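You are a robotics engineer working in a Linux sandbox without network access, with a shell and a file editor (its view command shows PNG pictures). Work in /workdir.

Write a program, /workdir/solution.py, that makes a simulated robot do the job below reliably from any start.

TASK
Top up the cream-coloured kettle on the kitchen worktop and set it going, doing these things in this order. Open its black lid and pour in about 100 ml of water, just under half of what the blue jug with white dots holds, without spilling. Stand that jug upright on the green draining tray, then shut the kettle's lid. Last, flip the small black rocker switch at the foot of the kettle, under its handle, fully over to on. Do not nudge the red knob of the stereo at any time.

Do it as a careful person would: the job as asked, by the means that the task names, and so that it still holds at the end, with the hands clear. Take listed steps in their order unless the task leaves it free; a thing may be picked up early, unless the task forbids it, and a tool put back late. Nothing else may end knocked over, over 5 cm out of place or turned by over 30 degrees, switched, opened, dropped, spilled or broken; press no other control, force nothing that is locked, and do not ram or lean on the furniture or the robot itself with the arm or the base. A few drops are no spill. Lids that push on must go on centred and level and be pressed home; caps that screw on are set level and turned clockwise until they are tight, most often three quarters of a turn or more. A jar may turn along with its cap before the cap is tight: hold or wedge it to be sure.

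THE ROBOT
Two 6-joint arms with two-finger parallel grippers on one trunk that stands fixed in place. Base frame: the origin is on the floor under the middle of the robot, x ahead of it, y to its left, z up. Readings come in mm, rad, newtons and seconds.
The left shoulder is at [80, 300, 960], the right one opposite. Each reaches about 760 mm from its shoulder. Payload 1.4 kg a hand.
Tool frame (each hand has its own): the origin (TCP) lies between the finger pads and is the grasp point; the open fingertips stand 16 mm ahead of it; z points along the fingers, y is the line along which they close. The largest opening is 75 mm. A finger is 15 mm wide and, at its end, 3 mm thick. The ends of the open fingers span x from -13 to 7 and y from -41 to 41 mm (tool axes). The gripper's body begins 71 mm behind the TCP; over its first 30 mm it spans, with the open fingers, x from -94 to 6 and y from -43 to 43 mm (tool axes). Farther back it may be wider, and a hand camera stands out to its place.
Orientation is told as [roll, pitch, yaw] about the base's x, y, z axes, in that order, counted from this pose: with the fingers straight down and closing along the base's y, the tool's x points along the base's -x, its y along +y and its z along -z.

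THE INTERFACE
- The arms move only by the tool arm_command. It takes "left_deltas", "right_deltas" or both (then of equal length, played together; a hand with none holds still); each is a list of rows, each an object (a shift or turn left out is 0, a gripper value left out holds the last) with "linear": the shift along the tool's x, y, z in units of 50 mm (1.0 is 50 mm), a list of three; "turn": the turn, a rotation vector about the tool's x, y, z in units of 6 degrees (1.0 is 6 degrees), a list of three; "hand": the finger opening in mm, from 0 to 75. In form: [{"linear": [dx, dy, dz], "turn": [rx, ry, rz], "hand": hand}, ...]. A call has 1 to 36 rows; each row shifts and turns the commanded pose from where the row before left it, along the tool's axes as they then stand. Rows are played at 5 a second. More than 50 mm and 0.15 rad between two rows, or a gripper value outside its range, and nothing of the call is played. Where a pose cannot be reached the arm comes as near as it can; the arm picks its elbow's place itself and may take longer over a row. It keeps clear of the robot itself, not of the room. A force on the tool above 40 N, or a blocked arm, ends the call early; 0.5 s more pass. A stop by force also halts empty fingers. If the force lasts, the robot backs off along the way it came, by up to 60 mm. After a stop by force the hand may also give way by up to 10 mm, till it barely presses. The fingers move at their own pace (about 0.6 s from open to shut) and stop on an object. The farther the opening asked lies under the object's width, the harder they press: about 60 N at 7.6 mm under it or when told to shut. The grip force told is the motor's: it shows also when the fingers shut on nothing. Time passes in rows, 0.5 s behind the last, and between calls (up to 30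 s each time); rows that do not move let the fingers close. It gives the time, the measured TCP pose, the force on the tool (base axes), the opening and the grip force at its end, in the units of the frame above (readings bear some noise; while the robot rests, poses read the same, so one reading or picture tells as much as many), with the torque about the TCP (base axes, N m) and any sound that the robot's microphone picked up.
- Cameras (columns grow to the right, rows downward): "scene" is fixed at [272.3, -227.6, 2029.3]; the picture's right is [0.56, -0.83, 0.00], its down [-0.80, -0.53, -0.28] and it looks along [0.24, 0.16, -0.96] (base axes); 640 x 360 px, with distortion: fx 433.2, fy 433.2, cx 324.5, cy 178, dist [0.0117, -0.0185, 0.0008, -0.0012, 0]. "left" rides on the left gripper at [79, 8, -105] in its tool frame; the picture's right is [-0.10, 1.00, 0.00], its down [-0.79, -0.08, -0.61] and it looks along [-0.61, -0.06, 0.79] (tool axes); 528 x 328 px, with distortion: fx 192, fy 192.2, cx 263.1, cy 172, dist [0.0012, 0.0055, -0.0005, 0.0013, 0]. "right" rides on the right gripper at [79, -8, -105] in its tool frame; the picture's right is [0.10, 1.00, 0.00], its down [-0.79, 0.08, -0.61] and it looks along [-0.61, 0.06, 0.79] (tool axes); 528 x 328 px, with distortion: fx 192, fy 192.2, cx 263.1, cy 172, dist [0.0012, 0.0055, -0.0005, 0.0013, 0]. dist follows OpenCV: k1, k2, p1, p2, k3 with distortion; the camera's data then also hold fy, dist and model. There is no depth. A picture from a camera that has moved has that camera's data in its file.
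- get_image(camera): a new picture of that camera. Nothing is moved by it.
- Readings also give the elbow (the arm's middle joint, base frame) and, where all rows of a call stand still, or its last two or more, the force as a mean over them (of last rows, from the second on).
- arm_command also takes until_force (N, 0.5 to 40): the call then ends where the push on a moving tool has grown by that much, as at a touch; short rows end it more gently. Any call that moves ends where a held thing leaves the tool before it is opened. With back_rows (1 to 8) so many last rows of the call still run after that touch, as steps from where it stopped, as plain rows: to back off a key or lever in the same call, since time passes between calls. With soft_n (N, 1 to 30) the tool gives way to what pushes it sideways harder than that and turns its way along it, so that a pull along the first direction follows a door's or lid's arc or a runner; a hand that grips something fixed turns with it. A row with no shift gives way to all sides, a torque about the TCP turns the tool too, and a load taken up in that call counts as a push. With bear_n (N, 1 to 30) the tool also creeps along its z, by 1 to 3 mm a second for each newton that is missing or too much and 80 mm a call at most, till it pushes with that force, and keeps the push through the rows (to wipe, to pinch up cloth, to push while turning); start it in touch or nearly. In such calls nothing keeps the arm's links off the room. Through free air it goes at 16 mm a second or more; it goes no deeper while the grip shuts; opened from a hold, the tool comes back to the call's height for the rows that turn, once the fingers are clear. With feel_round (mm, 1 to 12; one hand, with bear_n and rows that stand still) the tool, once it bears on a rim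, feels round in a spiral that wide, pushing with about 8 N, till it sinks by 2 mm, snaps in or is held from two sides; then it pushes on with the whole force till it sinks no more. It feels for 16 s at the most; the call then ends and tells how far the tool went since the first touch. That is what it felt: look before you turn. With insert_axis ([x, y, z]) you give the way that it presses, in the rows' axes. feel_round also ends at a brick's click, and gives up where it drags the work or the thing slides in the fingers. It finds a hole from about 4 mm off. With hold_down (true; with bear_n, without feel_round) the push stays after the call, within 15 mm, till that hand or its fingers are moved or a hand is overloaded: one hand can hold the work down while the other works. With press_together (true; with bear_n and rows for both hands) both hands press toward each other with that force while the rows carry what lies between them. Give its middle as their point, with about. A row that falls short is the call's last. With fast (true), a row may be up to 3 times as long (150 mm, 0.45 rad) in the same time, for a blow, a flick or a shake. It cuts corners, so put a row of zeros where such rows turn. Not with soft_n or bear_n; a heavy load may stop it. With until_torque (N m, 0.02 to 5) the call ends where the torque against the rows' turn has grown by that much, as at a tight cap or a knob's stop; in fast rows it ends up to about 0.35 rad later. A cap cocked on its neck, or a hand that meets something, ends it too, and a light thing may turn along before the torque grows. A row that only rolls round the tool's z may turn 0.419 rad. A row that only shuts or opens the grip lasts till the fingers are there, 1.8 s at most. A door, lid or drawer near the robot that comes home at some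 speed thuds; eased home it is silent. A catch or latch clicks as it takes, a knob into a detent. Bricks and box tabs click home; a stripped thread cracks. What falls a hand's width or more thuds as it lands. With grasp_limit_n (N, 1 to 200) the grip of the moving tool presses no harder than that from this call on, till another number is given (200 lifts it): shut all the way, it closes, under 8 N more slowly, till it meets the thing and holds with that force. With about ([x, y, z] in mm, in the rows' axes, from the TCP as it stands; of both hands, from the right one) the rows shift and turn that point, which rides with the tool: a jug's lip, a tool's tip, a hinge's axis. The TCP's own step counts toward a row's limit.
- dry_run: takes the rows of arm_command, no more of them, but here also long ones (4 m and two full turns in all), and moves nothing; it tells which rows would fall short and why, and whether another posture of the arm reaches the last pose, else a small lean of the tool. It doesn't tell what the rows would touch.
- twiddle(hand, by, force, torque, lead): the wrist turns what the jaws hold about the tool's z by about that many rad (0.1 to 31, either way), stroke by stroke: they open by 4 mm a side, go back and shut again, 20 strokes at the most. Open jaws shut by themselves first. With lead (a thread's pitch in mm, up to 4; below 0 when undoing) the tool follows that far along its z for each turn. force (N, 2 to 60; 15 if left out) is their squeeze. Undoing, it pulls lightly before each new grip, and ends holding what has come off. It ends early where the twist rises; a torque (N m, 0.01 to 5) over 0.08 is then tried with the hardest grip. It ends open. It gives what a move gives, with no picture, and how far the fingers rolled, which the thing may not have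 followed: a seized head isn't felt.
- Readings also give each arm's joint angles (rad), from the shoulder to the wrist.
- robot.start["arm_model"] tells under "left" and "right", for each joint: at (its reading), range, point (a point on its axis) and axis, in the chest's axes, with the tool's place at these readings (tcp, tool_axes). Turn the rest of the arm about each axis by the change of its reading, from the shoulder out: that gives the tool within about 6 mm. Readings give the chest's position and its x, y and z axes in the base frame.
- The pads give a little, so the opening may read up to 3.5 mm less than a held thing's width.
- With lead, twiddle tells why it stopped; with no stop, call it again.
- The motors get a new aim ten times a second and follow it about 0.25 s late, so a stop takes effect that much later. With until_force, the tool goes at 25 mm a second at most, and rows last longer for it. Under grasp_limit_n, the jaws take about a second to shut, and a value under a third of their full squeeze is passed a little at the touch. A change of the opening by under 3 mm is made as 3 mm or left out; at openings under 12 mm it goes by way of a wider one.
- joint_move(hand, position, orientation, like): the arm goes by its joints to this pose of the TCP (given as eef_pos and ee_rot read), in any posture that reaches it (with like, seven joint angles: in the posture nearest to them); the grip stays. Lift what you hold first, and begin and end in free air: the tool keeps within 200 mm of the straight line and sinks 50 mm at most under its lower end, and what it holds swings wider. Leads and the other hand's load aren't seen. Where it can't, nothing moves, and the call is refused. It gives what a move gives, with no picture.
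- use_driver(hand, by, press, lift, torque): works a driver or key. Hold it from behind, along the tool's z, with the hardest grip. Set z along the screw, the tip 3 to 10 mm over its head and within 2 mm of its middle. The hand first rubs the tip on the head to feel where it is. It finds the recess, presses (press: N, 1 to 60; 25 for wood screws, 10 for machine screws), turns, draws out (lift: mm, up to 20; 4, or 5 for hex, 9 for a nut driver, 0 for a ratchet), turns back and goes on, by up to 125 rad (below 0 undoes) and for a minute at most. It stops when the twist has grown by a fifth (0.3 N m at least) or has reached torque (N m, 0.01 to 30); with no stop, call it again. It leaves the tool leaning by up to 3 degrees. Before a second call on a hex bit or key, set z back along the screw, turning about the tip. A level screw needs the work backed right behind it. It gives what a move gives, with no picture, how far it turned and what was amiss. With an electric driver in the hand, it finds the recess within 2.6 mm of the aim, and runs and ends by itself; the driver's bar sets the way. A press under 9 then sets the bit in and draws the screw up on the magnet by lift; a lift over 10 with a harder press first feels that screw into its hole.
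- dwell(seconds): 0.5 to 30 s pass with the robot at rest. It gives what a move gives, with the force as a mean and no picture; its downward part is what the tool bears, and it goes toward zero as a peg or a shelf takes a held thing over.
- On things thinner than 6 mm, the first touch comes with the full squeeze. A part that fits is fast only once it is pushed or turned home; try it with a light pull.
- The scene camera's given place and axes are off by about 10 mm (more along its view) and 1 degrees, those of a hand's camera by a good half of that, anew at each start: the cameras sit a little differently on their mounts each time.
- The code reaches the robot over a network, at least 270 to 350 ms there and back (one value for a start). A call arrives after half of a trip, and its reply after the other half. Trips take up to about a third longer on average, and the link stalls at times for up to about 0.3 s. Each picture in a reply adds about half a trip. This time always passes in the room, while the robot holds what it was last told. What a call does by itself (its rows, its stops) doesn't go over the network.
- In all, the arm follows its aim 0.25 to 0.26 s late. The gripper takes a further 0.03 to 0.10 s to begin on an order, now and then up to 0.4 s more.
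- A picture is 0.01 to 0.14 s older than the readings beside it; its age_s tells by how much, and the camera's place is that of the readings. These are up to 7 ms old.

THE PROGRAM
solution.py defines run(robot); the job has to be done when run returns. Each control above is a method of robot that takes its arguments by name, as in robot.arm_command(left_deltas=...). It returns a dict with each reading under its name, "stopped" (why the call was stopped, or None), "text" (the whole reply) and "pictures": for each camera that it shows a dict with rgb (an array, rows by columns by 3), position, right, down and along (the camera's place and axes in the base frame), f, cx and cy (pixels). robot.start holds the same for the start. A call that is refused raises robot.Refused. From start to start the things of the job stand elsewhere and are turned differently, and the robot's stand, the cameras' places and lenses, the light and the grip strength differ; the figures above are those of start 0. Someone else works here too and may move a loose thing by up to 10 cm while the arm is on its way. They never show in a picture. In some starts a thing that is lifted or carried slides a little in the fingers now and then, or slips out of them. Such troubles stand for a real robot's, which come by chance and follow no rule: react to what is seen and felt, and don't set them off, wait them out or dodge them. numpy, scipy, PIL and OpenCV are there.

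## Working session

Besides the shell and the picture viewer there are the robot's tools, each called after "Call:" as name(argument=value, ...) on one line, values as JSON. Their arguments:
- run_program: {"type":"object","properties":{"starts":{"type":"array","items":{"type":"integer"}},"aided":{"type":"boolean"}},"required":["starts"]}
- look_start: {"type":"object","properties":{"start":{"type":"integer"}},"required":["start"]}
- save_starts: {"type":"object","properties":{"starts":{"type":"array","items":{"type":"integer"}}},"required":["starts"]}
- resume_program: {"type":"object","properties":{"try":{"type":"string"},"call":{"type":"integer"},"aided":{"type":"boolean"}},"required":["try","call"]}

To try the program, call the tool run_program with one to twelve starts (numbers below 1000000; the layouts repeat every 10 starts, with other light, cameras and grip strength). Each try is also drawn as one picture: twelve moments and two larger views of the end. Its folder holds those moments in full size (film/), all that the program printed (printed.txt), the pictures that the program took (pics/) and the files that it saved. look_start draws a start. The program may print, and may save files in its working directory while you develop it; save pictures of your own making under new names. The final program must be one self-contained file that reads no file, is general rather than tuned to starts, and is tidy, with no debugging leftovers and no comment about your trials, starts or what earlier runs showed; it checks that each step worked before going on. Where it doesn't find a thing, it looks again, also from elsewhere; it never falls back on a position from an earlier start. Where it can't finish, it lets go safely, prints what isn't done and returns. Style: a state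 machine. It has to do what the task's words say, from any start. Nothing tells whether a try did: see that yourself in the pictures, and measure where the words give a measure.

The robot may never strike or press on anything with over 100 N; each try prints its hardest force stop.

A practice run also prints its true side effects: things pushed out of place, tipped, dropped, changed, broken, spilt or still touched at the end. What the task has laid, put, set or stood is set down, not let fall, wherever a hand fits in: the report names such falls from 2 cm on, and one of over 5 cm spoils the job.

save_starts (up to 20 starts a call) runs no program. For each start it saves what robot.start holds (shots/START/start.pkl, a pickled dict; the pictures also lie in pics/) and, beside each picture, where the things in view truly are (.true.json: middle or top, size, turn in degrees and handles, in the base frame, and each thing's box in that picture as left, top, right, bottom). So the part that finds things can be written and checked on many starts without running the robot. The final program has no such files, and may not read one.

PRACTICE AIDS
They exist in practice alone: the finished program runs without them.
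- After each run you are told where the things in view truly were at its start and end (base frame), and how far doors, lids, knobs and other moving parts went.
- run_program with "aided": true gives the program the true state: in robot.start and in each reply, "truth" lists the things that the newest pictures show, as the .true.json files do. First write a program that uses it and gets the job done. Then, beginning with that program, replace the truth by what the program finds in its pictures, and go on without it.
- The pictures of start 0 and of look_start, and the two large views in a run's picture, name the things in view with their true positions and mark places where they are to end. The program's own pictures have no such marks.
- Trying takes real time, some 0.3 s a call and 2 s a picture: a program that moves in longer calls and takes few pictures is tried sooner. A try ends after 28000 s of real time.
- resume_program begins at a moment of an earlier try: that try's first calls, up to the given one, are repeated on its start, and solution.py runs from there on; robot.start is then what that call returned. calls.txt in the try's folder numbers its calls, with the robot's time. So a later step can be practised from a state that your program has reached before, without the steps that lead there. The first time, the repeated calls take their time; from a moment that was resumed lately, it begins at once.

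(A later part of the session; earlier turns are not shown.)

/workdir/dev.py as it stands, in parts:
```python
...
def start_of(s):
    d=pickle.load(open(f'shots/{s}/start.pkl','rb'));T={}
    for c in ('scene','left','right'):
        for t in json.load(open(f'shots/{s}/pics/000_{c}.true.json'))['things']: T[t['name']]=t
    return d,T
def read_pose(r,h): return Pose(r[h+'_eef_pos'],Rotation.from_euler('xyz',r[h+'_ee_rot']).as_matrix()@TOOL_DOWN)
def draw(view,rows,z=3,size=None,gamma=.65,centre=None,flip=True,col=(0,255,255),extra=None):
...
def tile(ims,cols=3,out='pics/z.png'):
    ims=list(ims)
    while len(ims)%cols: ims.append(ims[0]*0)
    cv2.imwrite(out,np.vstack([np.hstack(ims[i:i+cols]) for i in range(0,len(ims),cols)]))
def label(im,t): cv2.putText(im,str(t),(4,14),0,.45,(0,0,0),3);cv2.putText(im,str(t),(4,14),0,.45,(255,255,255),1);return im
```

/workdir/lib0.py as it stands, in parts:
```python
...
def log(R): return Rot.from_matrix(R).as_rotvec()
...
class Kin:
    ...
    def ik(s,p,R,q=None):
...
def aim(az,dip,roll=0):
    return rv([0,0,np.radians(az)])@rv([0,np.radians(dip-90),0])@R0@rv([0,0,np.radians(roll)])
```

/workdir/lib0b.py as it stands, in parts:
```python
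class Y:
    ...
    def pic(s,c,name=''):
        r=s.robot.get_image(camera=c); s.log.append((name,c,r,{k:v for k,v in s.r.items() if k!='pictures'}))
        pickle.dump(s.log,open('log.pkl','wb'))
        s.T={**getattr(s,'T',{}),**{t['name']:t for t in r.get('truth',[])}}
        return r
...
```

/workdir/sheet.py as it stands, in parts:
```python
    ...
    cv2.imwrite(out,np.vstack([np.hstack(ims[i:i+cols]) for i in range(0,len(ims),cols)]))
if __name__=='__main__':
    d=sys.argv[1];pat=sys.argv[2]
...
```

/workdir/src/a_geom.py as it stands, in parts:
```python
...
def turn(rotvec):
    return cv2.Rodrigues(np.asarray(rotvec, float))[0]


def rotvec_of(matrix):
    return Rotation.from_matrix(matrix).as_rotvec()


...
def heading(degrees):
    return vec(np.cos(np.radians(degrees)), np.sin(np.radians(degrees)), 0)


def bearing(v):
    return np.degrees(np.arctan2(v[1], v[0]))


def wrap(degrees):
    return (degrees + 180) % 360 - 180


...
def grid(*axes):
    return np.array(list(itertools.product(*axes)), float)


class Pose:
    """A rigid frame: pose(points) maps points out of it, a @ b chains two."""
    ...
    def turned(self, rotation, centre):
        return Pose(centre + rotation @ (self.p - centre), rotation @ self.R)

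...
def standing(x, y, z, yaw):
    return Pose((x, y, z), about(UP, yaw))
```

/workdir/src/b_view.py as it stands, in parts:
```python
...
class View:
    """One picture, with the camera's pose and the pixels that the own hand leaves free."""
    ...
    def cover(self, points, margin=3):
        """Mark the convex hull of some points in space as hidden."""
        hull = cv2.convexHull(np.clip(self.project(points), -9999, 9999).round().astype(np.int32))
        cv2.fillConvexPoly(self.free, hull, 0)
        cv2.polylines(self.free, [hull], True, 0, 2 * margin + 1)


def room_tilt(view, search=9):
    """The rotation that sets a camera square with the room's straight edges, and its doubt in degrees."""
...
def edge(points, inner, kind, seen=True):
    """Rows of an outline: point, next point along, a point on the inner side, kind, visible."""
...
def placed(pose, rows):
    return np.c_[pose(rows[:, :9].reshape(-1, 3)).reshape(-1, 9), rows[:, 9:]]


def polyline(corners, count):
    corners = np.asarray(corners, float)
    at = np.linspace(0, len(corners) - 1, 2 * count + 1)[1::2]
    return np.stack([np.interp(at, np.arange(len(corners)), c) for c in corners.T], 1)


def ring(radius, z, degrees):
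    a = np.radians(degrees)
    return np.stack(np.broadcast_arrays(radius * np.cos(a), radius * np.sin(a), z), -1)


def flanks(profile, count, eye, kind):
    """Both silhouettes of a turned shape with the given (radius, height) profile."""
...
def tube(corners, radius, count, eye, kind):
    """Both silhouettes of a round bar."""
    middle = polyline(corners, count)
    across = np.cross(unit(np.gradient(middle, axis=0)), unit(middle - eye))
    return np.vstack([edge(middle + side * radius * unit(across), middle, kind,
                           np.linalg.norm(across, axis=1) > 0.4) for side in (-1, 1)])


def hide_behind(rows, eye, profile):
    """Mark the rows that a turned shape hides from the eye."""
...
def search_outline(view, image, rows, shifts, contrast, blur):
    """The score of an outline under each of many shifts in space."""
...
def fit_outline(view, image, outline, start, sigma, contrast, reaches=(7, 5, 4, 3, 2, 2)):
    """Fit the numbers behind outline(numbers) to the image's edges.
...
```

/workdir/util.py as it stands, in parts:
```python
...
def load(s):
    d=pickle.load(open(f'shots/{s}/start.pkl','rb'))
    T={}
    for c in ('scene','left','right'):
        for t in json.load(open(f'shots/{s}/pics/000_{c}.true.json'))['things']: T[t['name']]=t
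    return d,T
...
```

View /workdir/pics/z.png

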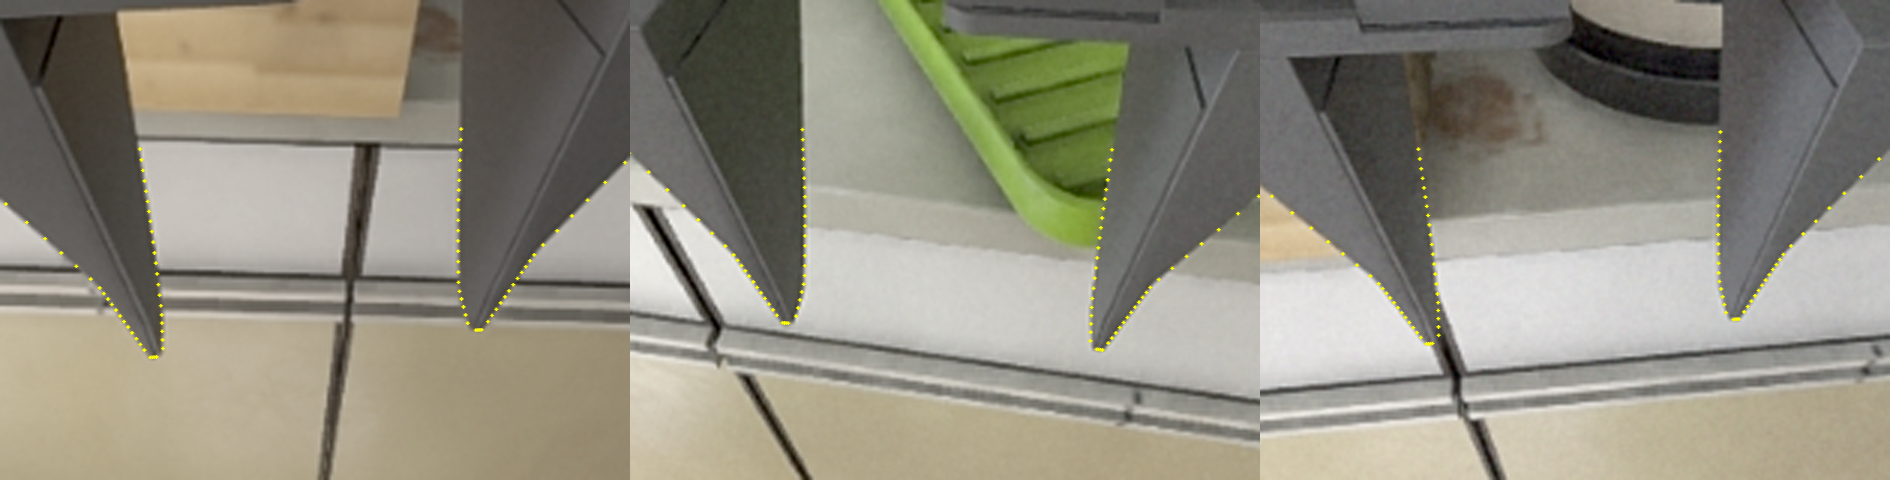

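```bash
cd /workdir; python3 - <<'E'
from dev import *
for run in ('005_start0','006_start0','007_start5'):
  for n,c,r,s in pickle.load(open(f'runs/{run}/log.pkl','rb'))[::2]:
    if c=='scene':continue
    v=View(r['pictures'][c]);m=read_pose(s,c).inv()@v.camera
    print(run,c,m.p,m.R[:,2]*10,m.R[:,0]*10,r['pictures'][c]['age_s'],r['taken'])
E
```

```text
005_start0 left [  78.23    7.97 -104.38] [-6.08 -0.57  7.92] [-0.96  9.95 -0.01] 0.044 
005_start0 left [  78.55    8.68 -104.35] [-6.08 -0.59  7.92] [-0.96  9.95  0.01] 0.038 
005_start0 left [  78.37    8.33 -104.65] [-6.09 -0.58  7.91] [-0.96  9.95 -0.  ] 0.028 
005_start0 left [  79.3     9.09 -104.43] [-6.08 -0.61  7.92] [-0.97  9.95  0.02] 0.028 
005_start0 left [  79.44    8.73 -104.17] [-6.1 -0.6  7.9] [-0.97  9.95  0.01] 0.034 
006_start0 right [  79.64   -7.57 -105.52] [-6.08  0.59  7.92] [0.98 9.95 0.01] 0.035 
006_start0 right [  80.24   -7.04 -105.83] [-6.08  0.61  7.92] [ 0.98  9.95 -0.01] 0.05 
006_start0 right [  80.32   -7.52 -105.44] [-6.09  0.62  7.91] [ 0.99  9.95 -0.02] 0.053 
006_start0 left [  78.33    8.34 -105.12] [-6.09 -0.57  7.91] [-0.95  9.95 -0.01] 0.025 
006_start0 right [  79.69   -6.58 -105.3 ] [-6.07  0.6   7.92] [ 0.97  9.95 -0.01] 0.028 
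006_start0 left [  78.9     7.09 -105.03] [-6.09 -0.58  7.91] [-0.96  9.95 -0.01] 0.048 
007_start5 left [  77.93    7.35 -104.09] [-6.1 -0.6  7.9] [-0.98  9.95 -0.  ] 0.052 
007_start5 left [  77.99    7.54 -104.18] [-6.1  -0.62  7.9 ] [-0.99  9.95  0.01] 0.053 
007_start5 left [  77.95    7.31 -104.13] [-6.1 -0.6  7.9] [-0.98  9.95  0.  ] 0.053 
007_start5 left [  77.63    7.73 -104.14] [-6.08 -0.61  7.91] [-0.99  9.95  0.01] 0.05 
```

```bash
cd /workdir; cat > src/c_hand.py <<'E'
# ------------------------------------------------------------------ the hand's own shape and its camera

ROLL_AXIS = vec(-44, 0, 0)      # a point on the last joint's axis, in tool axes


def finger_outline(opening):
    """What a hand's camera sees of its finger ends, in tool axes."""
    half, rows = opening / 2, []
    for side in (-1, 1):
        flip = vec(1, side, 1)
        for corners, count, inward in (
                ([(5.3, 2.5, 11.8), (5.3, 4, 2.8), (5.3, 5.5, -5.2), (5.3, 6.8, -12.2), (5.3, 13.2, -27.2),
                  (5.3, 20.4, -44.2)], 20, (0, -3, 0)),
                ([(-8.4, 0, 13.8), (-15.2, 0, 5.8), (-21.5, 0, -2.2), (-26.5, 0, -10.2), (-31.6, 0, -18.2)],
                 16, (3, 3, 0)),
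                ([(4.3, -0.9, 13.8), (-8.4, 0, 13.8)], 5, (0, 3, 0)),
                ([(5.3, 0.3, 13.8), (5.3, 2.2, 13.8)], 4, (0, 0, -3))):
            points = (polyline(corners, count) + [0, half, 0]) * flip
            rows.append(edge(points, points + flip * inward, DARK))
    return np.vstack(rows)


def hand_hulls(opening):
    """The fingers and their rail as convex pieces, in tool axes."""
    finger = [(6, 0, 15), (-9, 0, 15), (6, 3, 15), (-9, 3, 15), (6, 0, -65), (-80, 0, -65), (-80, 0, -52),
              (6, 27, -65), (6, 25, -50), (-80, 27, -55)]
    return [grid((-94, 7), (-45, 45), (-60, -72))] + [
        (np.array(finger) + [0, opening / 2, 0]) * [1, side, 1] for side in (-1, 1)]


def calibrate_mount(view, opening):
    """Where a hand's camera really sits, from its picture of the fingers; the view is in tool axes."""
    rows, steps = finger_outline(opening), np.arange(-18, 18.1, 2)
    shifts = grid(steps, steps, steps)
    score = search_outline(view, view.light, rows, shifts, 0.15, 1.5) - 0.005 * (shifts ** 2).sum(1)

    def error(n):
        return Pose(n[:3]) @ Pose().turned(turn(np.radians(n[3:])), view.camera.p)

    numbers, share, _ = fit_outline(view, view.light, lambda n: placed(error(n), rows),
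                                    np.r_[shifts[score.argmax()], 0, 0, 0], [5, 5, 5, 0.3, 0.3, 0.3], 0.08,
                                    (4, 3, 2, 2))
    return error(numbers).inv() @ view.camera, share


def flex_pose(rotvec):
    """The true tool in the read tool's axes: mostly an error of the last joint."""
    rolled = Pose().turned(turn([0, 0, rotvec[2]]), ROLL_AXIS)
    return Pose(rolled.p, turn(rotvec))


E
cat >> dev.py <<'E'
_M={}
def mounts(s):
    if s not in _M:
        d,T=start_of(s);_M[s]={}
        for h in('left','right'):
            v=View(d['pictures'][h]);v.camera=nom=read_pose(d,h).inv()@v.camera
            _M[s][h]=(nom,calibrate_mount(v,d[h+'_opening'])[0])
    return _M[s]
def views(run,cams=('left','right')):
    f=glob.glob(f'runs/{run:03d}_*/log.pkl')[0];s=int(f.split('start')[1].split('/')[0]);out=[]
    for rec in pickle.load(open(f,'rb')):
        n,c,r=rec[:3];st=rec[3] if len(rec)>3 else {}
        if c not in cams:continue
        v=View(r['pictures'][c]);v.cam=c;v.T={t['name']:t for t in r.get('truth',[])};v.state=st
        if c!='scene':
            nom,true=mounts(s)[c];tool=v.camera@nom.inv();v.camera=tool@true
            for P in hand_hulls(st.get(c+'_opening',75)):v.cover(tool(P))
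            Q,sd=room_tilt(v);v.sd=sd;v.flex=tool.R.T@rotvec_of(Q)
            v.tool=tool@flex_pose(v.flex);v.camera=v.tool@true
        out.append(v)
    return out
E
cat > fitk.py <<'E'
from dev import *
def kettle(eye,s):
    r0,z0,r1,z1,rm,zb=s[:6]
    prof=[(r0,z0),(rm,(z0+z1)/2),(r1,z1)]
    b=bearing(eye);out=[]
    out.append(flanks([(r0-.3,z0+3),(rm,(z0+z1)/2),(r1+3,z1-30)],14,eye,ANY))
    a=b+np.linspace(-65,65,22)
    P=ring(r0,z0,a);out.append(edge(P,P+[0,0,5],BRIGHT))
    P=ring(r1,z1,a);out.append(edge(P,P-[0,0,5],BRIGHT,np.abs(wrap(a-180))>45))
    P=ring(89.5,0,b+np.linspace(-65,65,14));out.append(edge(P,P+[0,0,5],DARK))
    h=s[6:18].reshape(-1,2);out.append(hide_behind(tube([(x,0,z) for x,z in h],s[18],20,eye,DARK),eye,prof))
    return np.vstack(out)
s0=vec(77,33,60,205,68.5,0, 75,190,108,190,124,165,130,80,112,52,85,48,10)
if __name__=='__main__':
    V=views(4)+views(5)+views(6)
    pickle.dump(V,open('/tmp/V.pkl','wb'))
    ims=[]
    for i,v in enumerate(V):
        k=v.T.get('kettle')
        if not k: continue
        c=np.array(k['centre'])-31.3*heading(k['yaw']);n0=vec(c[0],c[1],830,k['yaw'])
        def o(n):
            P=standing(*n);return placed(P,kettle(P.inv()(v.camera.p),s0))
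        n,q,sd=fit_outline(v,v.light,o,n0,[8,8,8,1],.08,(10,7,5,4,3,2))
        print(i,v.cam,v.camera.p,np.degrees(v.flex),round(v.sd,2),n-n0,round(q,2),sd)
        ims.append(label(draw(v,o(n),z=1.2,size=(400,328)),i))
    tile([ims[i] for i in (0,1,2,7,8,10,11,12,19,20,23,30)],4)
E
python3 fitk.py
```

```text
0 right [ 356.52 -208.91 1015.36] [ 1.46  3.08 -2.19] 0.15 [-5.65 -4.09 13.01 -1.35] 0.61 [0.59 0.94 0.45 0.53]
1 right [ 500.54 -149.06 1026.33] [ 1.31  3.1  -2.53] 0.17 [-1.13 -0.77  3.63 -1.21] 0.19 [0.73 0.76 0.63 0.38]
2 right [ 449.34 -141.43  907.68] [ 0.81  3.77 -2.69] 0.24 [-6.26  1.82  0.37 -0.01] 0.3 [0.57 1.76 0.43 0.78]
3 right [ 459.91 -108.52  904.87] [ 1.91  2.69 -3.09] 0.37 [ 3.43  3.71 -2.41  0.27] 0.29 [0.87 0.63 0.24 0.6 ]
4 right [ 602.43 -287.41  979.82] [-3.28  6.37  4.22] 0.22 [ 2.73  5.34 12.46 -0.13] 0.11 [1.32 7.33 2.3  0.92]
5 right [ 601.75 -283.76  929.01] [-1.91  4.31  2.14] 0.38 [ 0.85 15.1   0.55  0.  ] 0.18 [0.63 3.29 1.21 0.83]
6 right [ 433.68 -266.81  969.11] [ 1.6   2.69 -2.83] 0.16 [0. 0. 0. 0.] 0.0 [8. 8. 8. 1.]
7 left [ 305.99  264.64 1070.76] [ -0.48 -10.53  -3.46] 0.25 [-26.58  21.35   0.71  -0.83] 0.22 [1.9  0.74 0.81 0.73]
8 left [ 415.18  184.54 1086.63] [ 0.85  1.11 -6.56] 0.34 [-2.91 -2.62  8.63  2.13] 0.86 [0.51 0.26 0.21 0.24]
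9 left [ 522.07  160.36 1141.74] [ 1.2   1.02 -6.31] 0.22 [0. 0. 0. 0.] 0.0 [8. 8. 8. 1.]
10 left [ 430.54  141.69 1005.24] [ 0.62  1.04 -6.21] 0.28 [-2.49 -3.08  9.64  1.56] 0.78 [0.44 0.16 0.21 0.25]
11 left [321.72  61.31 901.28] [ 0.53  1.23 -6.13] 0.29 [-1.83 -8.8   3.32  0.3 ] 0.56 [1.44 0.32 0.31 0.82]
12 left [ 438.58  165.35 1052.79] [ 1.06  1.11 -6.28] 0.26 [-5.51 -1.88 -2.87  0.88] 0.17 [0.78 0.3  0.42 0.44]
13 left [ 493.92  153.31 1022.61] [ 1.27  1.08 -6.24] 0.3 [-0.76 -1.78  0.41  0.66] 0.21 [0.33 0.15 1.27 0.19]
14 left [ 496.66  153.61 1023.63] [ 1.24  1.11 -6.13] 0.32 [-0.32 -2.33  2.81 -0.4 ] 0.26 [0.22 0.14 0.35 0.21]
15 left [ 495.58  154.86 1057.55] [ 1.15  0.67 -6.32] 0.26 [-1.52 -2.29  2.54  0.5 ] 0.12 [3.63 3.95 0.82 0.49]
16 left [ 496.39  144.39 1099.84] [ 1.42 -0.21 -5.77] 0.27 [-2.88  0.07  2.14  1.17] 0.34 [3.47 3.31 2.42 0.4 ]
17 left [ 496.51  121.49 1126.  ] [ 1.1  -0.72 -5.68] 0.29 [-2.82  3.68  4.97 -0.71] 0.43 [1.95 1.33 1.47 0.37]
18 left [ 496.82   99.92 1139.75] [ 1.04 -0.71 -5.56] 0.44 [-6.5   2.74 12.85  0.42] 0.46 [1.12 0.65 1.1  0.22]
19 left [ 432.14   73.86 1133.65] [ 0.36 -0.74 -5.64] 0.44 [ 0.85 -6.28  8.36  0.75] 0.6 [1.13 0.28 0.7  0.36]
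20 left [ 362.64  255.3  1166.35] [ 0.83 -0.52 -6.44] 0.31 [ 3.36 -1.89 14.66  1.96] 0.82 [0.85 0.52 0.56 0.28]
21 right [400.09 -75.82 913.09] [ 3.35  1.25 -3.49] 0.36 [-1.26 -2.15  2.76 -0.37] 0.29 [0.41 0.52 0.3  0.74]
22 right [456.38 -75.72 876.36] [ 1.98  1.83 -3.87] 0.26 [ 4.94  1.08 -0.28  0.03] 0.19 [2.49 1.48 0.37 1.  ]
23 left [379.1  150.85 921.57] [ 1.09  0.67 -7.01] 0.24 [-0.11 -6.52  1.87  1.1 ] 0.54 [0.38 0.17 0.17 0.4 ]
24 right [502.26 -76.47 874.58] [ 1.91  2.03 -3.7 ] 0.3 [ 0.66 -0.54  4.05 -0.16] 0.29 [2.59 2.13 0.29 0.87]
25 left [379.3  151.1  921.44] [ 0.9   0.69 -6.66] 0.22 [-5.39 -7.36  4.1   1.47] 0.65 [0.37 0.15 0.17 0.37]
26 right [503.97 -75.89 876.76] [ 1.51  2.38 -3.78] 0.33 [-3.87 -3.75  5.64  0.54] 0.24 [2.15 1.74 0.43 0.81]
27 left [378.93 150.82 921.42] [ 1.02  0.73 -6.93] 0.22 [-5.42 -7.42  3.48  1.65] 0.63 [0.37 0.16 0.16 0.36]
28 right [500.17 -76.23 884.93] [ 2.56  1.83 -3.76] 0.33 [15.07 10.27  2.87  0.42] 0.21 [0.93 0.7  0.3  0.64]
29 left [379.26 150.97 920.56] [ 1.11  0.41 -6.79] 0.27 [-5.51 -7.74  3.94  1.84] 0.63 [0.36 0.17 0.16 0.35]
30 right [ 347.97 -205.3   879.63] [ 1.12  3.16 -1.47] 0.12 [ 1.79  3.25 -2.15 -0.13] 0.29 [1.64 2.63 0.71 0.98]
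31 left [ 415.8   -48.5  1059.79] [-0.9   1.09 -6.29] 0.14 [-6.23 -5.9   8.87  1.29] 0.49 [0.51 0.32 0.32 0.58]
32 left [ 436.88  -63.97 1046.4 ] [-1.15  1.17 -6.37] 0.15 [-0.73 -4.4  -1.55 -0.89] 0.43 [0.66 0.36 0.57 0.64]
33 left [ 411.58  -52.41 1028.4 ] [-0.95  1.09 -6.29] 0.12 [ 1.34 -4.03 -1.62 -0.51] 0.39 [0.95 0.33 0.5  0.68]
```

View /workdir/pics/z.png

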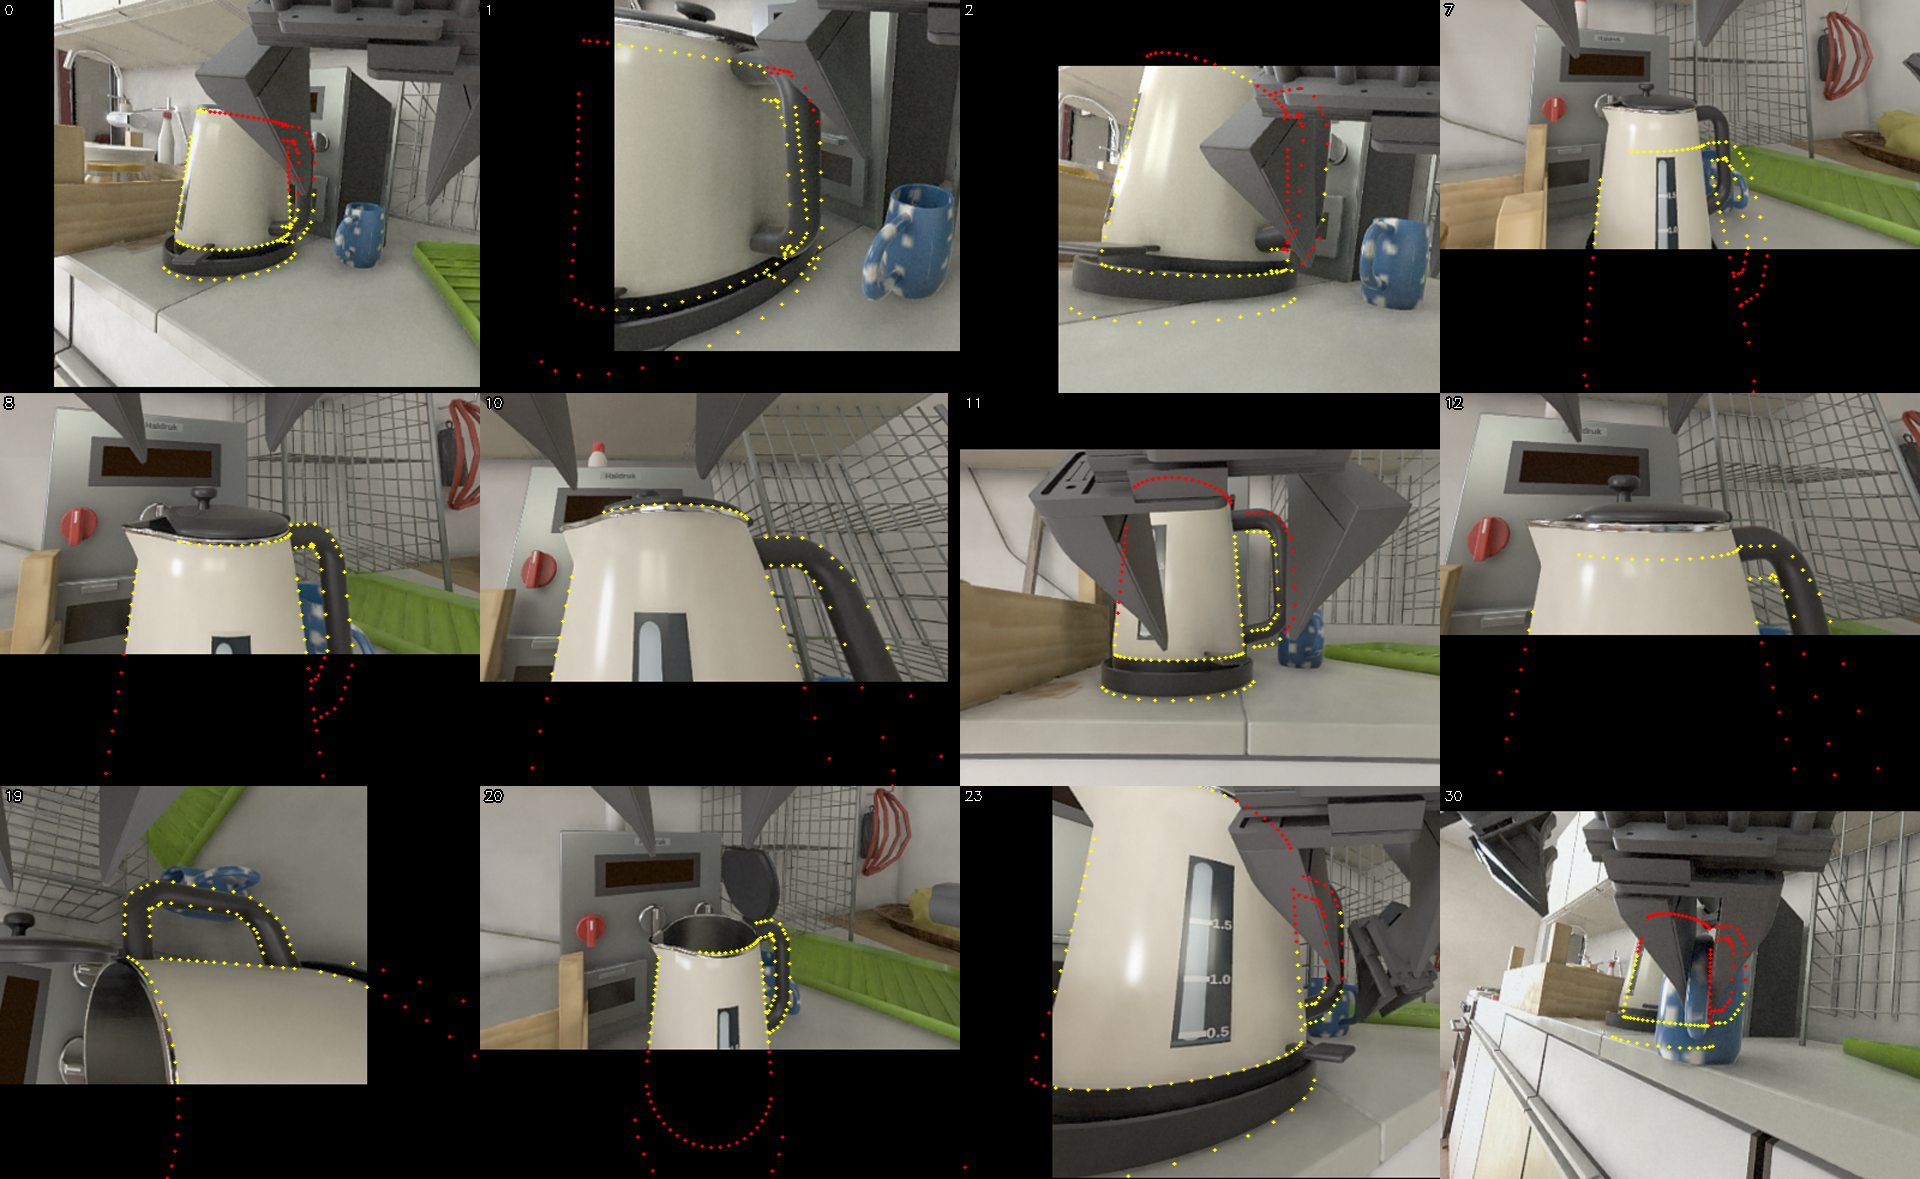

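```bash
cd /workdir; cat > e1.py <<'E'
def run(robot):
    x=Y(robot); x.pic('scene')
    k=np.array(x.T['kettle base']['centre']);k[2]=0
    j=np.array(x.T['coffee bean jug']['centre']);j[2]=0
    def go(h,p,R,**kw):
        e=x.K[h].ik(np.array(p,float),R)[1]
        if e>1: print('SKIP',h,p,e);return
        x.go(h,p,R,say=False,**kw);x.pic(h)
    x.go('left',[306,300,1000],aim(0,70))
    go('left',k+[-180,30,1055],aim(-10,48))
    go('left',k+[-190,-60,1055],aim(15,48))
    go('left',k+[-150,0,980],aim(0,45,85))
    go('left',k+[-150,0,1100],aim(0,35,0))
    go('left',k+[-90,10,1100],aim(0,25,0))
    go('left',k+[-170,0,1000],aim(0,45,0))
    go('left',k+[-150,-50,930],aim(0,45,0))
    go('left',k+[-115,-58,895],aim(0,45,0))
    go('left',k+[-140,-60,900],aim(-40,45,0))
    x.go('left',k+[-200,0,1000],aim(0,45,0))
    x.go('left',[380,330,1050],aim(0,50))
    x.go('right',[400,-300,990],aim(0,60))
    go('right',k+[-150,-120,1040],aim(40,45))
    go('right',k+[-120,-130,960],aim(40,40))
    go('right',k+[-115,-75,900],aim(35,40))
    go('right',j+[-150,-30,950],aim(20,40))
    go('right',j+[-90,-20,930],aim(20,35))
    go('right',j+[-60,-70,950],aim(50,30))
    go('right',j+[-20,-70,950],aim(65,20))
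    go('right',j+[-20,-50,990],aim(40,25))
    go('right',j+[-120,-200,1000],aim(0,45))
    go('right',j+[-50,-300,1000],aim(30,35))
E
cat lib0.py lib0b.py e1.py > solution.py
```

```text
(no output)
```

Call:
run_program(starts=[3,9], aided=true)

```text
start 3: the program ran to its end; ended at 67 s after 43 calls; force stops 0; side effects: none; picture: runs/008_start3/film.png
truly, at the start (base frame, mm): kettle lid middle [611.0, 67.0, 1045.0], turned to -0.0 degrees (shut 0.0, open 82.0); coffee bean jug middle [676.0, -110.0, 875.0], turned 180.0 degrees; kettle middle [610.0, 39.0, 944.0], turned -90.0 degrees; draining tray middle [633.0, -375.0, 842.0], turned -93.0 degrees; kettle switch middle [513.0, 15.0, 868.0], turned to -0.0 degrees (shut 0.0, open 14.0); stereo power knob middle [727.0, 205.0, 1020.0], turned to 0.0 degrees (shut 0.0, open 70.0); honey jar middle [560.0, 330.0, 883.0], turned -120.0 degrees; honey jar lid middle [560.0, 330.0, 936.0], turned -120.0 degrees; low crate middle [585.0, 420.0, 915.0], turned -90.0 degrees; far kitchen drawer middle [657.0, -410.0, 725.0], slid to 0.0 (shut 0.0, open 343.0); cream tub middle [610.0, 490.0, 897.0], turned -140.0 degrees; cream tub cap middle [610.0, 490.0, 957.0], turned -140.0 degrees; kettle base middle [610.0, 70.0, 841.0], turned -90.0 degrees; near kitchen drawer middle [657.0, 430.0, 725.0], slid to 0.0 (shut 0.0, open 343.0); middle kitchen drawer middle [657.0, 10.0, 725.0], slid to 0.0 (shut 0.0, open 343.0); near cassette flap middle [731.0, 175.0, 911.0], turned to -0.0 degrees (shut 0.0, open 38.0)
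truly, at the end (base frame, mm): kettle lid middle [611.0, 67.0, 1045.0], turned to -0.0 degrees (shut 0.0, open 82.0); coffee bean jug middle [676.0, -110.0, 875.0], turned 180.0 degrees; kettle middle [610.0, 39.0, 944.0], turned -90.0 degrees; draining tray middle [633.0, -375.0, 842.0], turned -93.0 degrees; kettle switch middle [513.0, 15.0, 868.0], turned to -0.0 degrees (shut 0.0, open 14.0); stereo power knob middle [727.0, 205.0, 1020.0], turned to 0.0 degrees (shut 0.0, open 70.0); honey jar lid middle [560.0, 330.0, 936.0], turned -120.0 degrees; honey jar middle [560.0, 330.0, 883.0], turned -120.0 degrees; far kitchen drawer middle [657.0, -410.0, 725.0], slid to 0.0 (shut 0.0, open 343.0); low crate middle [585.0, 420.0, 915.0], turned -90.0 degrees; cream tub cap middle [610.0, 490.0, 957.0], turned -140.0 degrees; cream tub middle [610.0, 490.0, 897.0], turned -140.0 degrees; kettle base middle [610.0, 70.0, 841.0], turned -90.0 degrees; near cassette flap middle [731.0, 175.0, 911.0], turned to -0.0 degrees (shut 0.0, open 38.0); stereo volume knob middle [727.0, 110.0, 1020.0], turned to 0.0 degrees (shut 0.0, open 240.0); stereo tuning knob middle [727.0, 15.0, 1020.0], turned to 0.0 degrees (shut 0.0, open 270.0)
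truly, parts that move: kettle lid turns from 0 (shut) to 82 (open) degrees: -0 at the start, -0 to -0 on the way, -0 at the end; kettle switch turns from 0 (shut) to 14 (open) degrees: -0 at the start, -0 to -0 on the way, -0 at the end; stereo power knob turns from 0 (shut) to 70 (open) degrees: 0 at the start, 0 to 0 on the way, 0 at the end; far kitchen drawer slides from 0 (shut) to 343 (open) mm: 0 at the start, 0 to 0 on the way, 0 at the end; near kitchen drawer slides from 0 (shut) to 343 (open) mm: 0 at the start, 0 to 0 on the way, 0 at the end; middle kitchen drawer slides from 0 (shut) to 343 (open) mm: 0 at the start, 0 to 0 on the way, 0 at the end; near cassette flap turns from 0 (shut) to 38 (open) degrees: -0 at the start, -0 to -0 on the way, -0 at the end; stereo volume knob turns from 0 (shut) to 240 (open) degrees: 0 at the start, 0 to 0 on the way, 0 at the end
left t 2.3 to [ 306.  300. 1000.] err [ 0.1 -1.1 -3.9] rot [-0.2  0.5 -0.2] F [0.5, 0.4, -3.3] op 74.9 0.0 stop None []
left t 34.4 to [ 410.   70. 1000.] err [ 0.  -0.1 -6.8] rot [ 0.4  0.6 -0.3] F [1.0, 0.6, -3.6] op 74.9 0.1 stop None []
left t 37.5 to [ 380.  330. 1050.] err [ 0.1 -0.2 -1.7] rot [-0.  -0.1 -0. ] F [-2.8, -1.7, -3.7] op 74.9 0.0 stop None []
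right t 39.8 to [ 400. -300.  990.] err [ 0.3  1.  -1.7] rot [ 0.1  0.2 -0. ] F [4.2, -0.6, 1.6] op 74.9 0.0 stop None []

start 9: the program ran to its end; ended at 63 s after 43 calls; force stops 0; side effects: none; picture: runs/008_start9/film.png
truly, at the start (base frame, mm): kettle lid middle [611.0, 167.0, 1045.0], turned to -0.0 degrees (shut 0.0, open 82.0); coffee bean jug middle [676.0, -10.0, 875.0], turned 180.0 degrees; kettle middle [610.0, 139.0, 944.0], turned -90.0 degrees; draining tray middle [680.0, -297.0, 842.0], turned -37.0 degrees; kettle switch middle [513.0, 115.0, 868.0], turned to -0.0 degrees (shut 0.0, open 14.0); stereo power knob middle [727.0, 305.0, 1020.0], turned to 0.0 degrees (shut 0.0, open 70.0); honey jar middle [560.0, 430.0, 883.0], turned -120.0 degrees; honey jar lid middle [560.0, 430.0, 936.0], turned -120.0 degrees; far kitchen drawer middle [657.0, -310.0, 725.0], slid to 0.0 (shut 0.0, open 343.0); kettle base middle [610.0, 170.0, 841.0], turned -90.0 degrees; low crate middle [585.0, 520.0, 915.0], turned -90.0 degrees; cream tub middle [610.0, 590.0, 897.0], turned -140.0 degrees; near cassette flap middle [731.0, 275.0, 911.0], turned to -0.0 degrees (shut 0.0, open 38.0); middle kitchen drawer middle [657.0, 110.0, 725.0], slid to 0.0 (shut 0.0, open 343.0); near kitchen drawer middle [657.0, 530.0, 725.0], slid to 0.0 (shut 0.0, open 343.0)
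truly, at the end (base frame, mm): kettle lid middle [611.0, 167.0, 1045.0], turned to -0.0 degrees (shut 0.0, open 82.0); coffee bean jug middle [676.0, -10.0, 875.0], turned 180.0 degrees; kettle middle [610.0, 139.0, 944.0], turned -90.0 degrees; draining tray middle [680.0, -297.0, 842.0], turned -37.0 degrees; kettle switch middle [513.0, 115.0, 868.0], turned to -0.0 degrees (shut 0.0, open 14.0); stereo power knob middle [727.0, 305.0, 1020.0], turned to 0.0 degrees (shut 0.0, open 70.0); honey jar lid middle [560.0, 430.0, 936.0], turned -120.0 degrees; honey jar middle [560.0, 430.0, 883.0], turned -120.0 degrees; far kitchen drawer middle [657.0, -310.0, 725.0], slid to 0.0 (shut 0.0, open 343.0); low crate middle [585.0, 520.0, 915.0], turned -90.0 degrees; kettle base middle [610.0, 170.0, 841.0], turned -90.0 degrees; cream tub cap middle [610.0, 590.0, 957.0], turned -140.0 degrees; stereo volume knob middle [727.0, 210.0, 1020.0], turned to 0.0 degrees (shut 0.0, open 240.0); near cassette flap middle [731.0, 275.0, 911.0], turned to -0.0 degrees (shut 0.0, open 38.0); cream tub middle [610.0, 590.0, 897.0], turned -140.0 degrees; stereo tuning knob middle [727.0, 115.0, 1020.0], turned to 0.0 degrees (shut 0.0, open 270.0)
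truly, parts that move: kettle lid turns from 0 (shut) to 82 (open) degrees: -0 at the start, -0 to -0 on the way, -0 at the end; kettle switch turns from 0 (shut) to 14 (open) degrees: -0 at the start, -0 to -0 on the way, -0 at the end; stereo power knob turns from 0 (shut) to 70 (open) degrees: 0 at the start, 0 to 0 on the way, 0 at the end; far kitchen drawer slides from 0 (shut) to 343 (open) mm: 0 at the start, 0 to 0 on the way, 0 at the end; near cassette flap turns from 0 (shut) to 38 (open) degrees: -0 at the start, -0 to -0 on the way, -0 at the end; middle kitchen drawer slides from 0 (shut) to 343 (open) mm: 0 at the start, 0 to 0 on the way, 0 at the end; near kitchen drawer slides from 0 (shut) to 343 (open) mm: 0 at the start, 0 to 0 on the way, 0 at the end; stereo volume knob turns from 0 (shut) to 240 (open) degrees: 0 at the start, 0 to 0 on the way, 0 at the end
left t 2.2 to [ 306.  300. 1000.] err [ 1.7  1.6 -4.2] rot [-0.   0.5  0.1] F [-1.5, 0.3, -3.9] op 75.0 0.1 stop None []
left t 32.4 to [ 410.  170. 1000.] err [ 1.1  0.5 -3.6] rot [ 0.   0.6 -0.4] F [1.8, -1.0, -1.6] op 75.0 0.0 stop None []
left t 34.6 to [ 380.  330. 1050.] err [ 1.5 -0.6 -4.8] rot [-0.2  0.1  0.2] F [0.1, -2.3, -1.8] op 75.0 0.1 stop None []
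right t 36.9 to [ 400. -300.  990.] err [-0.1 -0.3 -1.9] rot [-0.2  0.5  0.2] F [1.1, -0.9, 0.1] op 75.0 0.2 stop None []
```

```bash
cd /workdir; ls; ls runs; wc -l src/*.py; cat src/a_geom.py
```

```text
dev.py
e1.py
fitfing.py
fitk.py
lib0.py
lib0b.py
pics
runs
sheet.py
shots
solution.py
src
start0
t1.py
t2.py
tab.py
util.py
vis0.py
002_start1
003_start0
004_start0
005_start0
006_start0
007_start5
008_start3
008_start9
   96 src/a_geom.py
  203 src/b_view.py
   51 src/c_hand.py
  350 total
import itertools

import cv2
import numpy as np
from scipy.spatial.transform import Rotation

UP = np.array([0.0, 0.0, 1.0])
TOOL_DOWN = np.diag([-1.0, 1.0, -1.0])


# ------------------------------------------------------------------ geometry

def vec(*values):
    return np.array(values, float)


def unit(v):
    return v / np.maximum(np.linalg.norm(v, axis=-1, keepdims=True), 1e-9)


def turn(rotvec):
    return cv2.Rodrigues(np.asarray(rotvec, float))[0]


def rotvec_of(matrix):
    return Rotation.from_matrix(matrix).as_rotvec()


def about(axis, degrees):
    return turn(np.radians(degrees) * np.asarray(axis, float))


def heading(degrees):
    return vec(np.cos(np.radians(degrees)), np.sin(np.radians(degrees)), 0)


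def bearing(v):
    return np.degrees(np.arctan2(v[1], v[0]))


def wrap(degrees):
    return (degrees + 180) % 360 - 180


def aim(azimuth, dip, roll=0.0):
    """Tool axes with the fingers pointing along azimuth, dip degrees below level."""
    return about(UP, azimuth) @ about([0, 1, 0], dip - 90) @ TOOL_DOWN @ about(UP, roll)


def grid(*axes):
    return np.array(list(itertools.product(*axes)), float)


class Pose:
    """A rigid frame: pose(points) maps points out of it, a @ b chains two."""

    def __init__(self, p=(0, 0, 0), R=np.eye(3)):
        self.p, self.R = np.array(p, float), np.array(R, float)

    def __call__(self, points):
        return np.asarray(points, float) @ self.R.T + self.p

    def __matmul__(self, other):
        return Pose(self(other.p), self.R @ other.R)

    def inv(self):
        return Pose(-self.R.T @ self.p, self.R.T)

    def shifted(self, by):
        return Pose(self.p + by, self.R)

    def turned(self, rotation, centre):
        return Pose(centre + rotation @ (self.p - centre), rotation @ self.R)

    def toward(self, other, part):
        return Pose(self.p + part * (other.p - self.p),
                    self.R @ turn(part * rotvec_of(self.R.T @ other.R)))

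    def gap(self, other):
        """Distance in mm and angle in degrees to another pose."""
        return (np.linalg.norm(other.p - self.p),
                np.degrees(np.linalg.norm(rotvec_of(self.R.T @ other.R))))

    @property
    def yaw(self):
        return bearing(self.R[:, 0])

    @property
    def tilt(self):
        return np.degrees(np.arccos(np.clip(self.R[2, 2], -1, 1)))


def standing(x, y, z, yaw):
    return Pose((x, y, z), about(UP, yaw))
```

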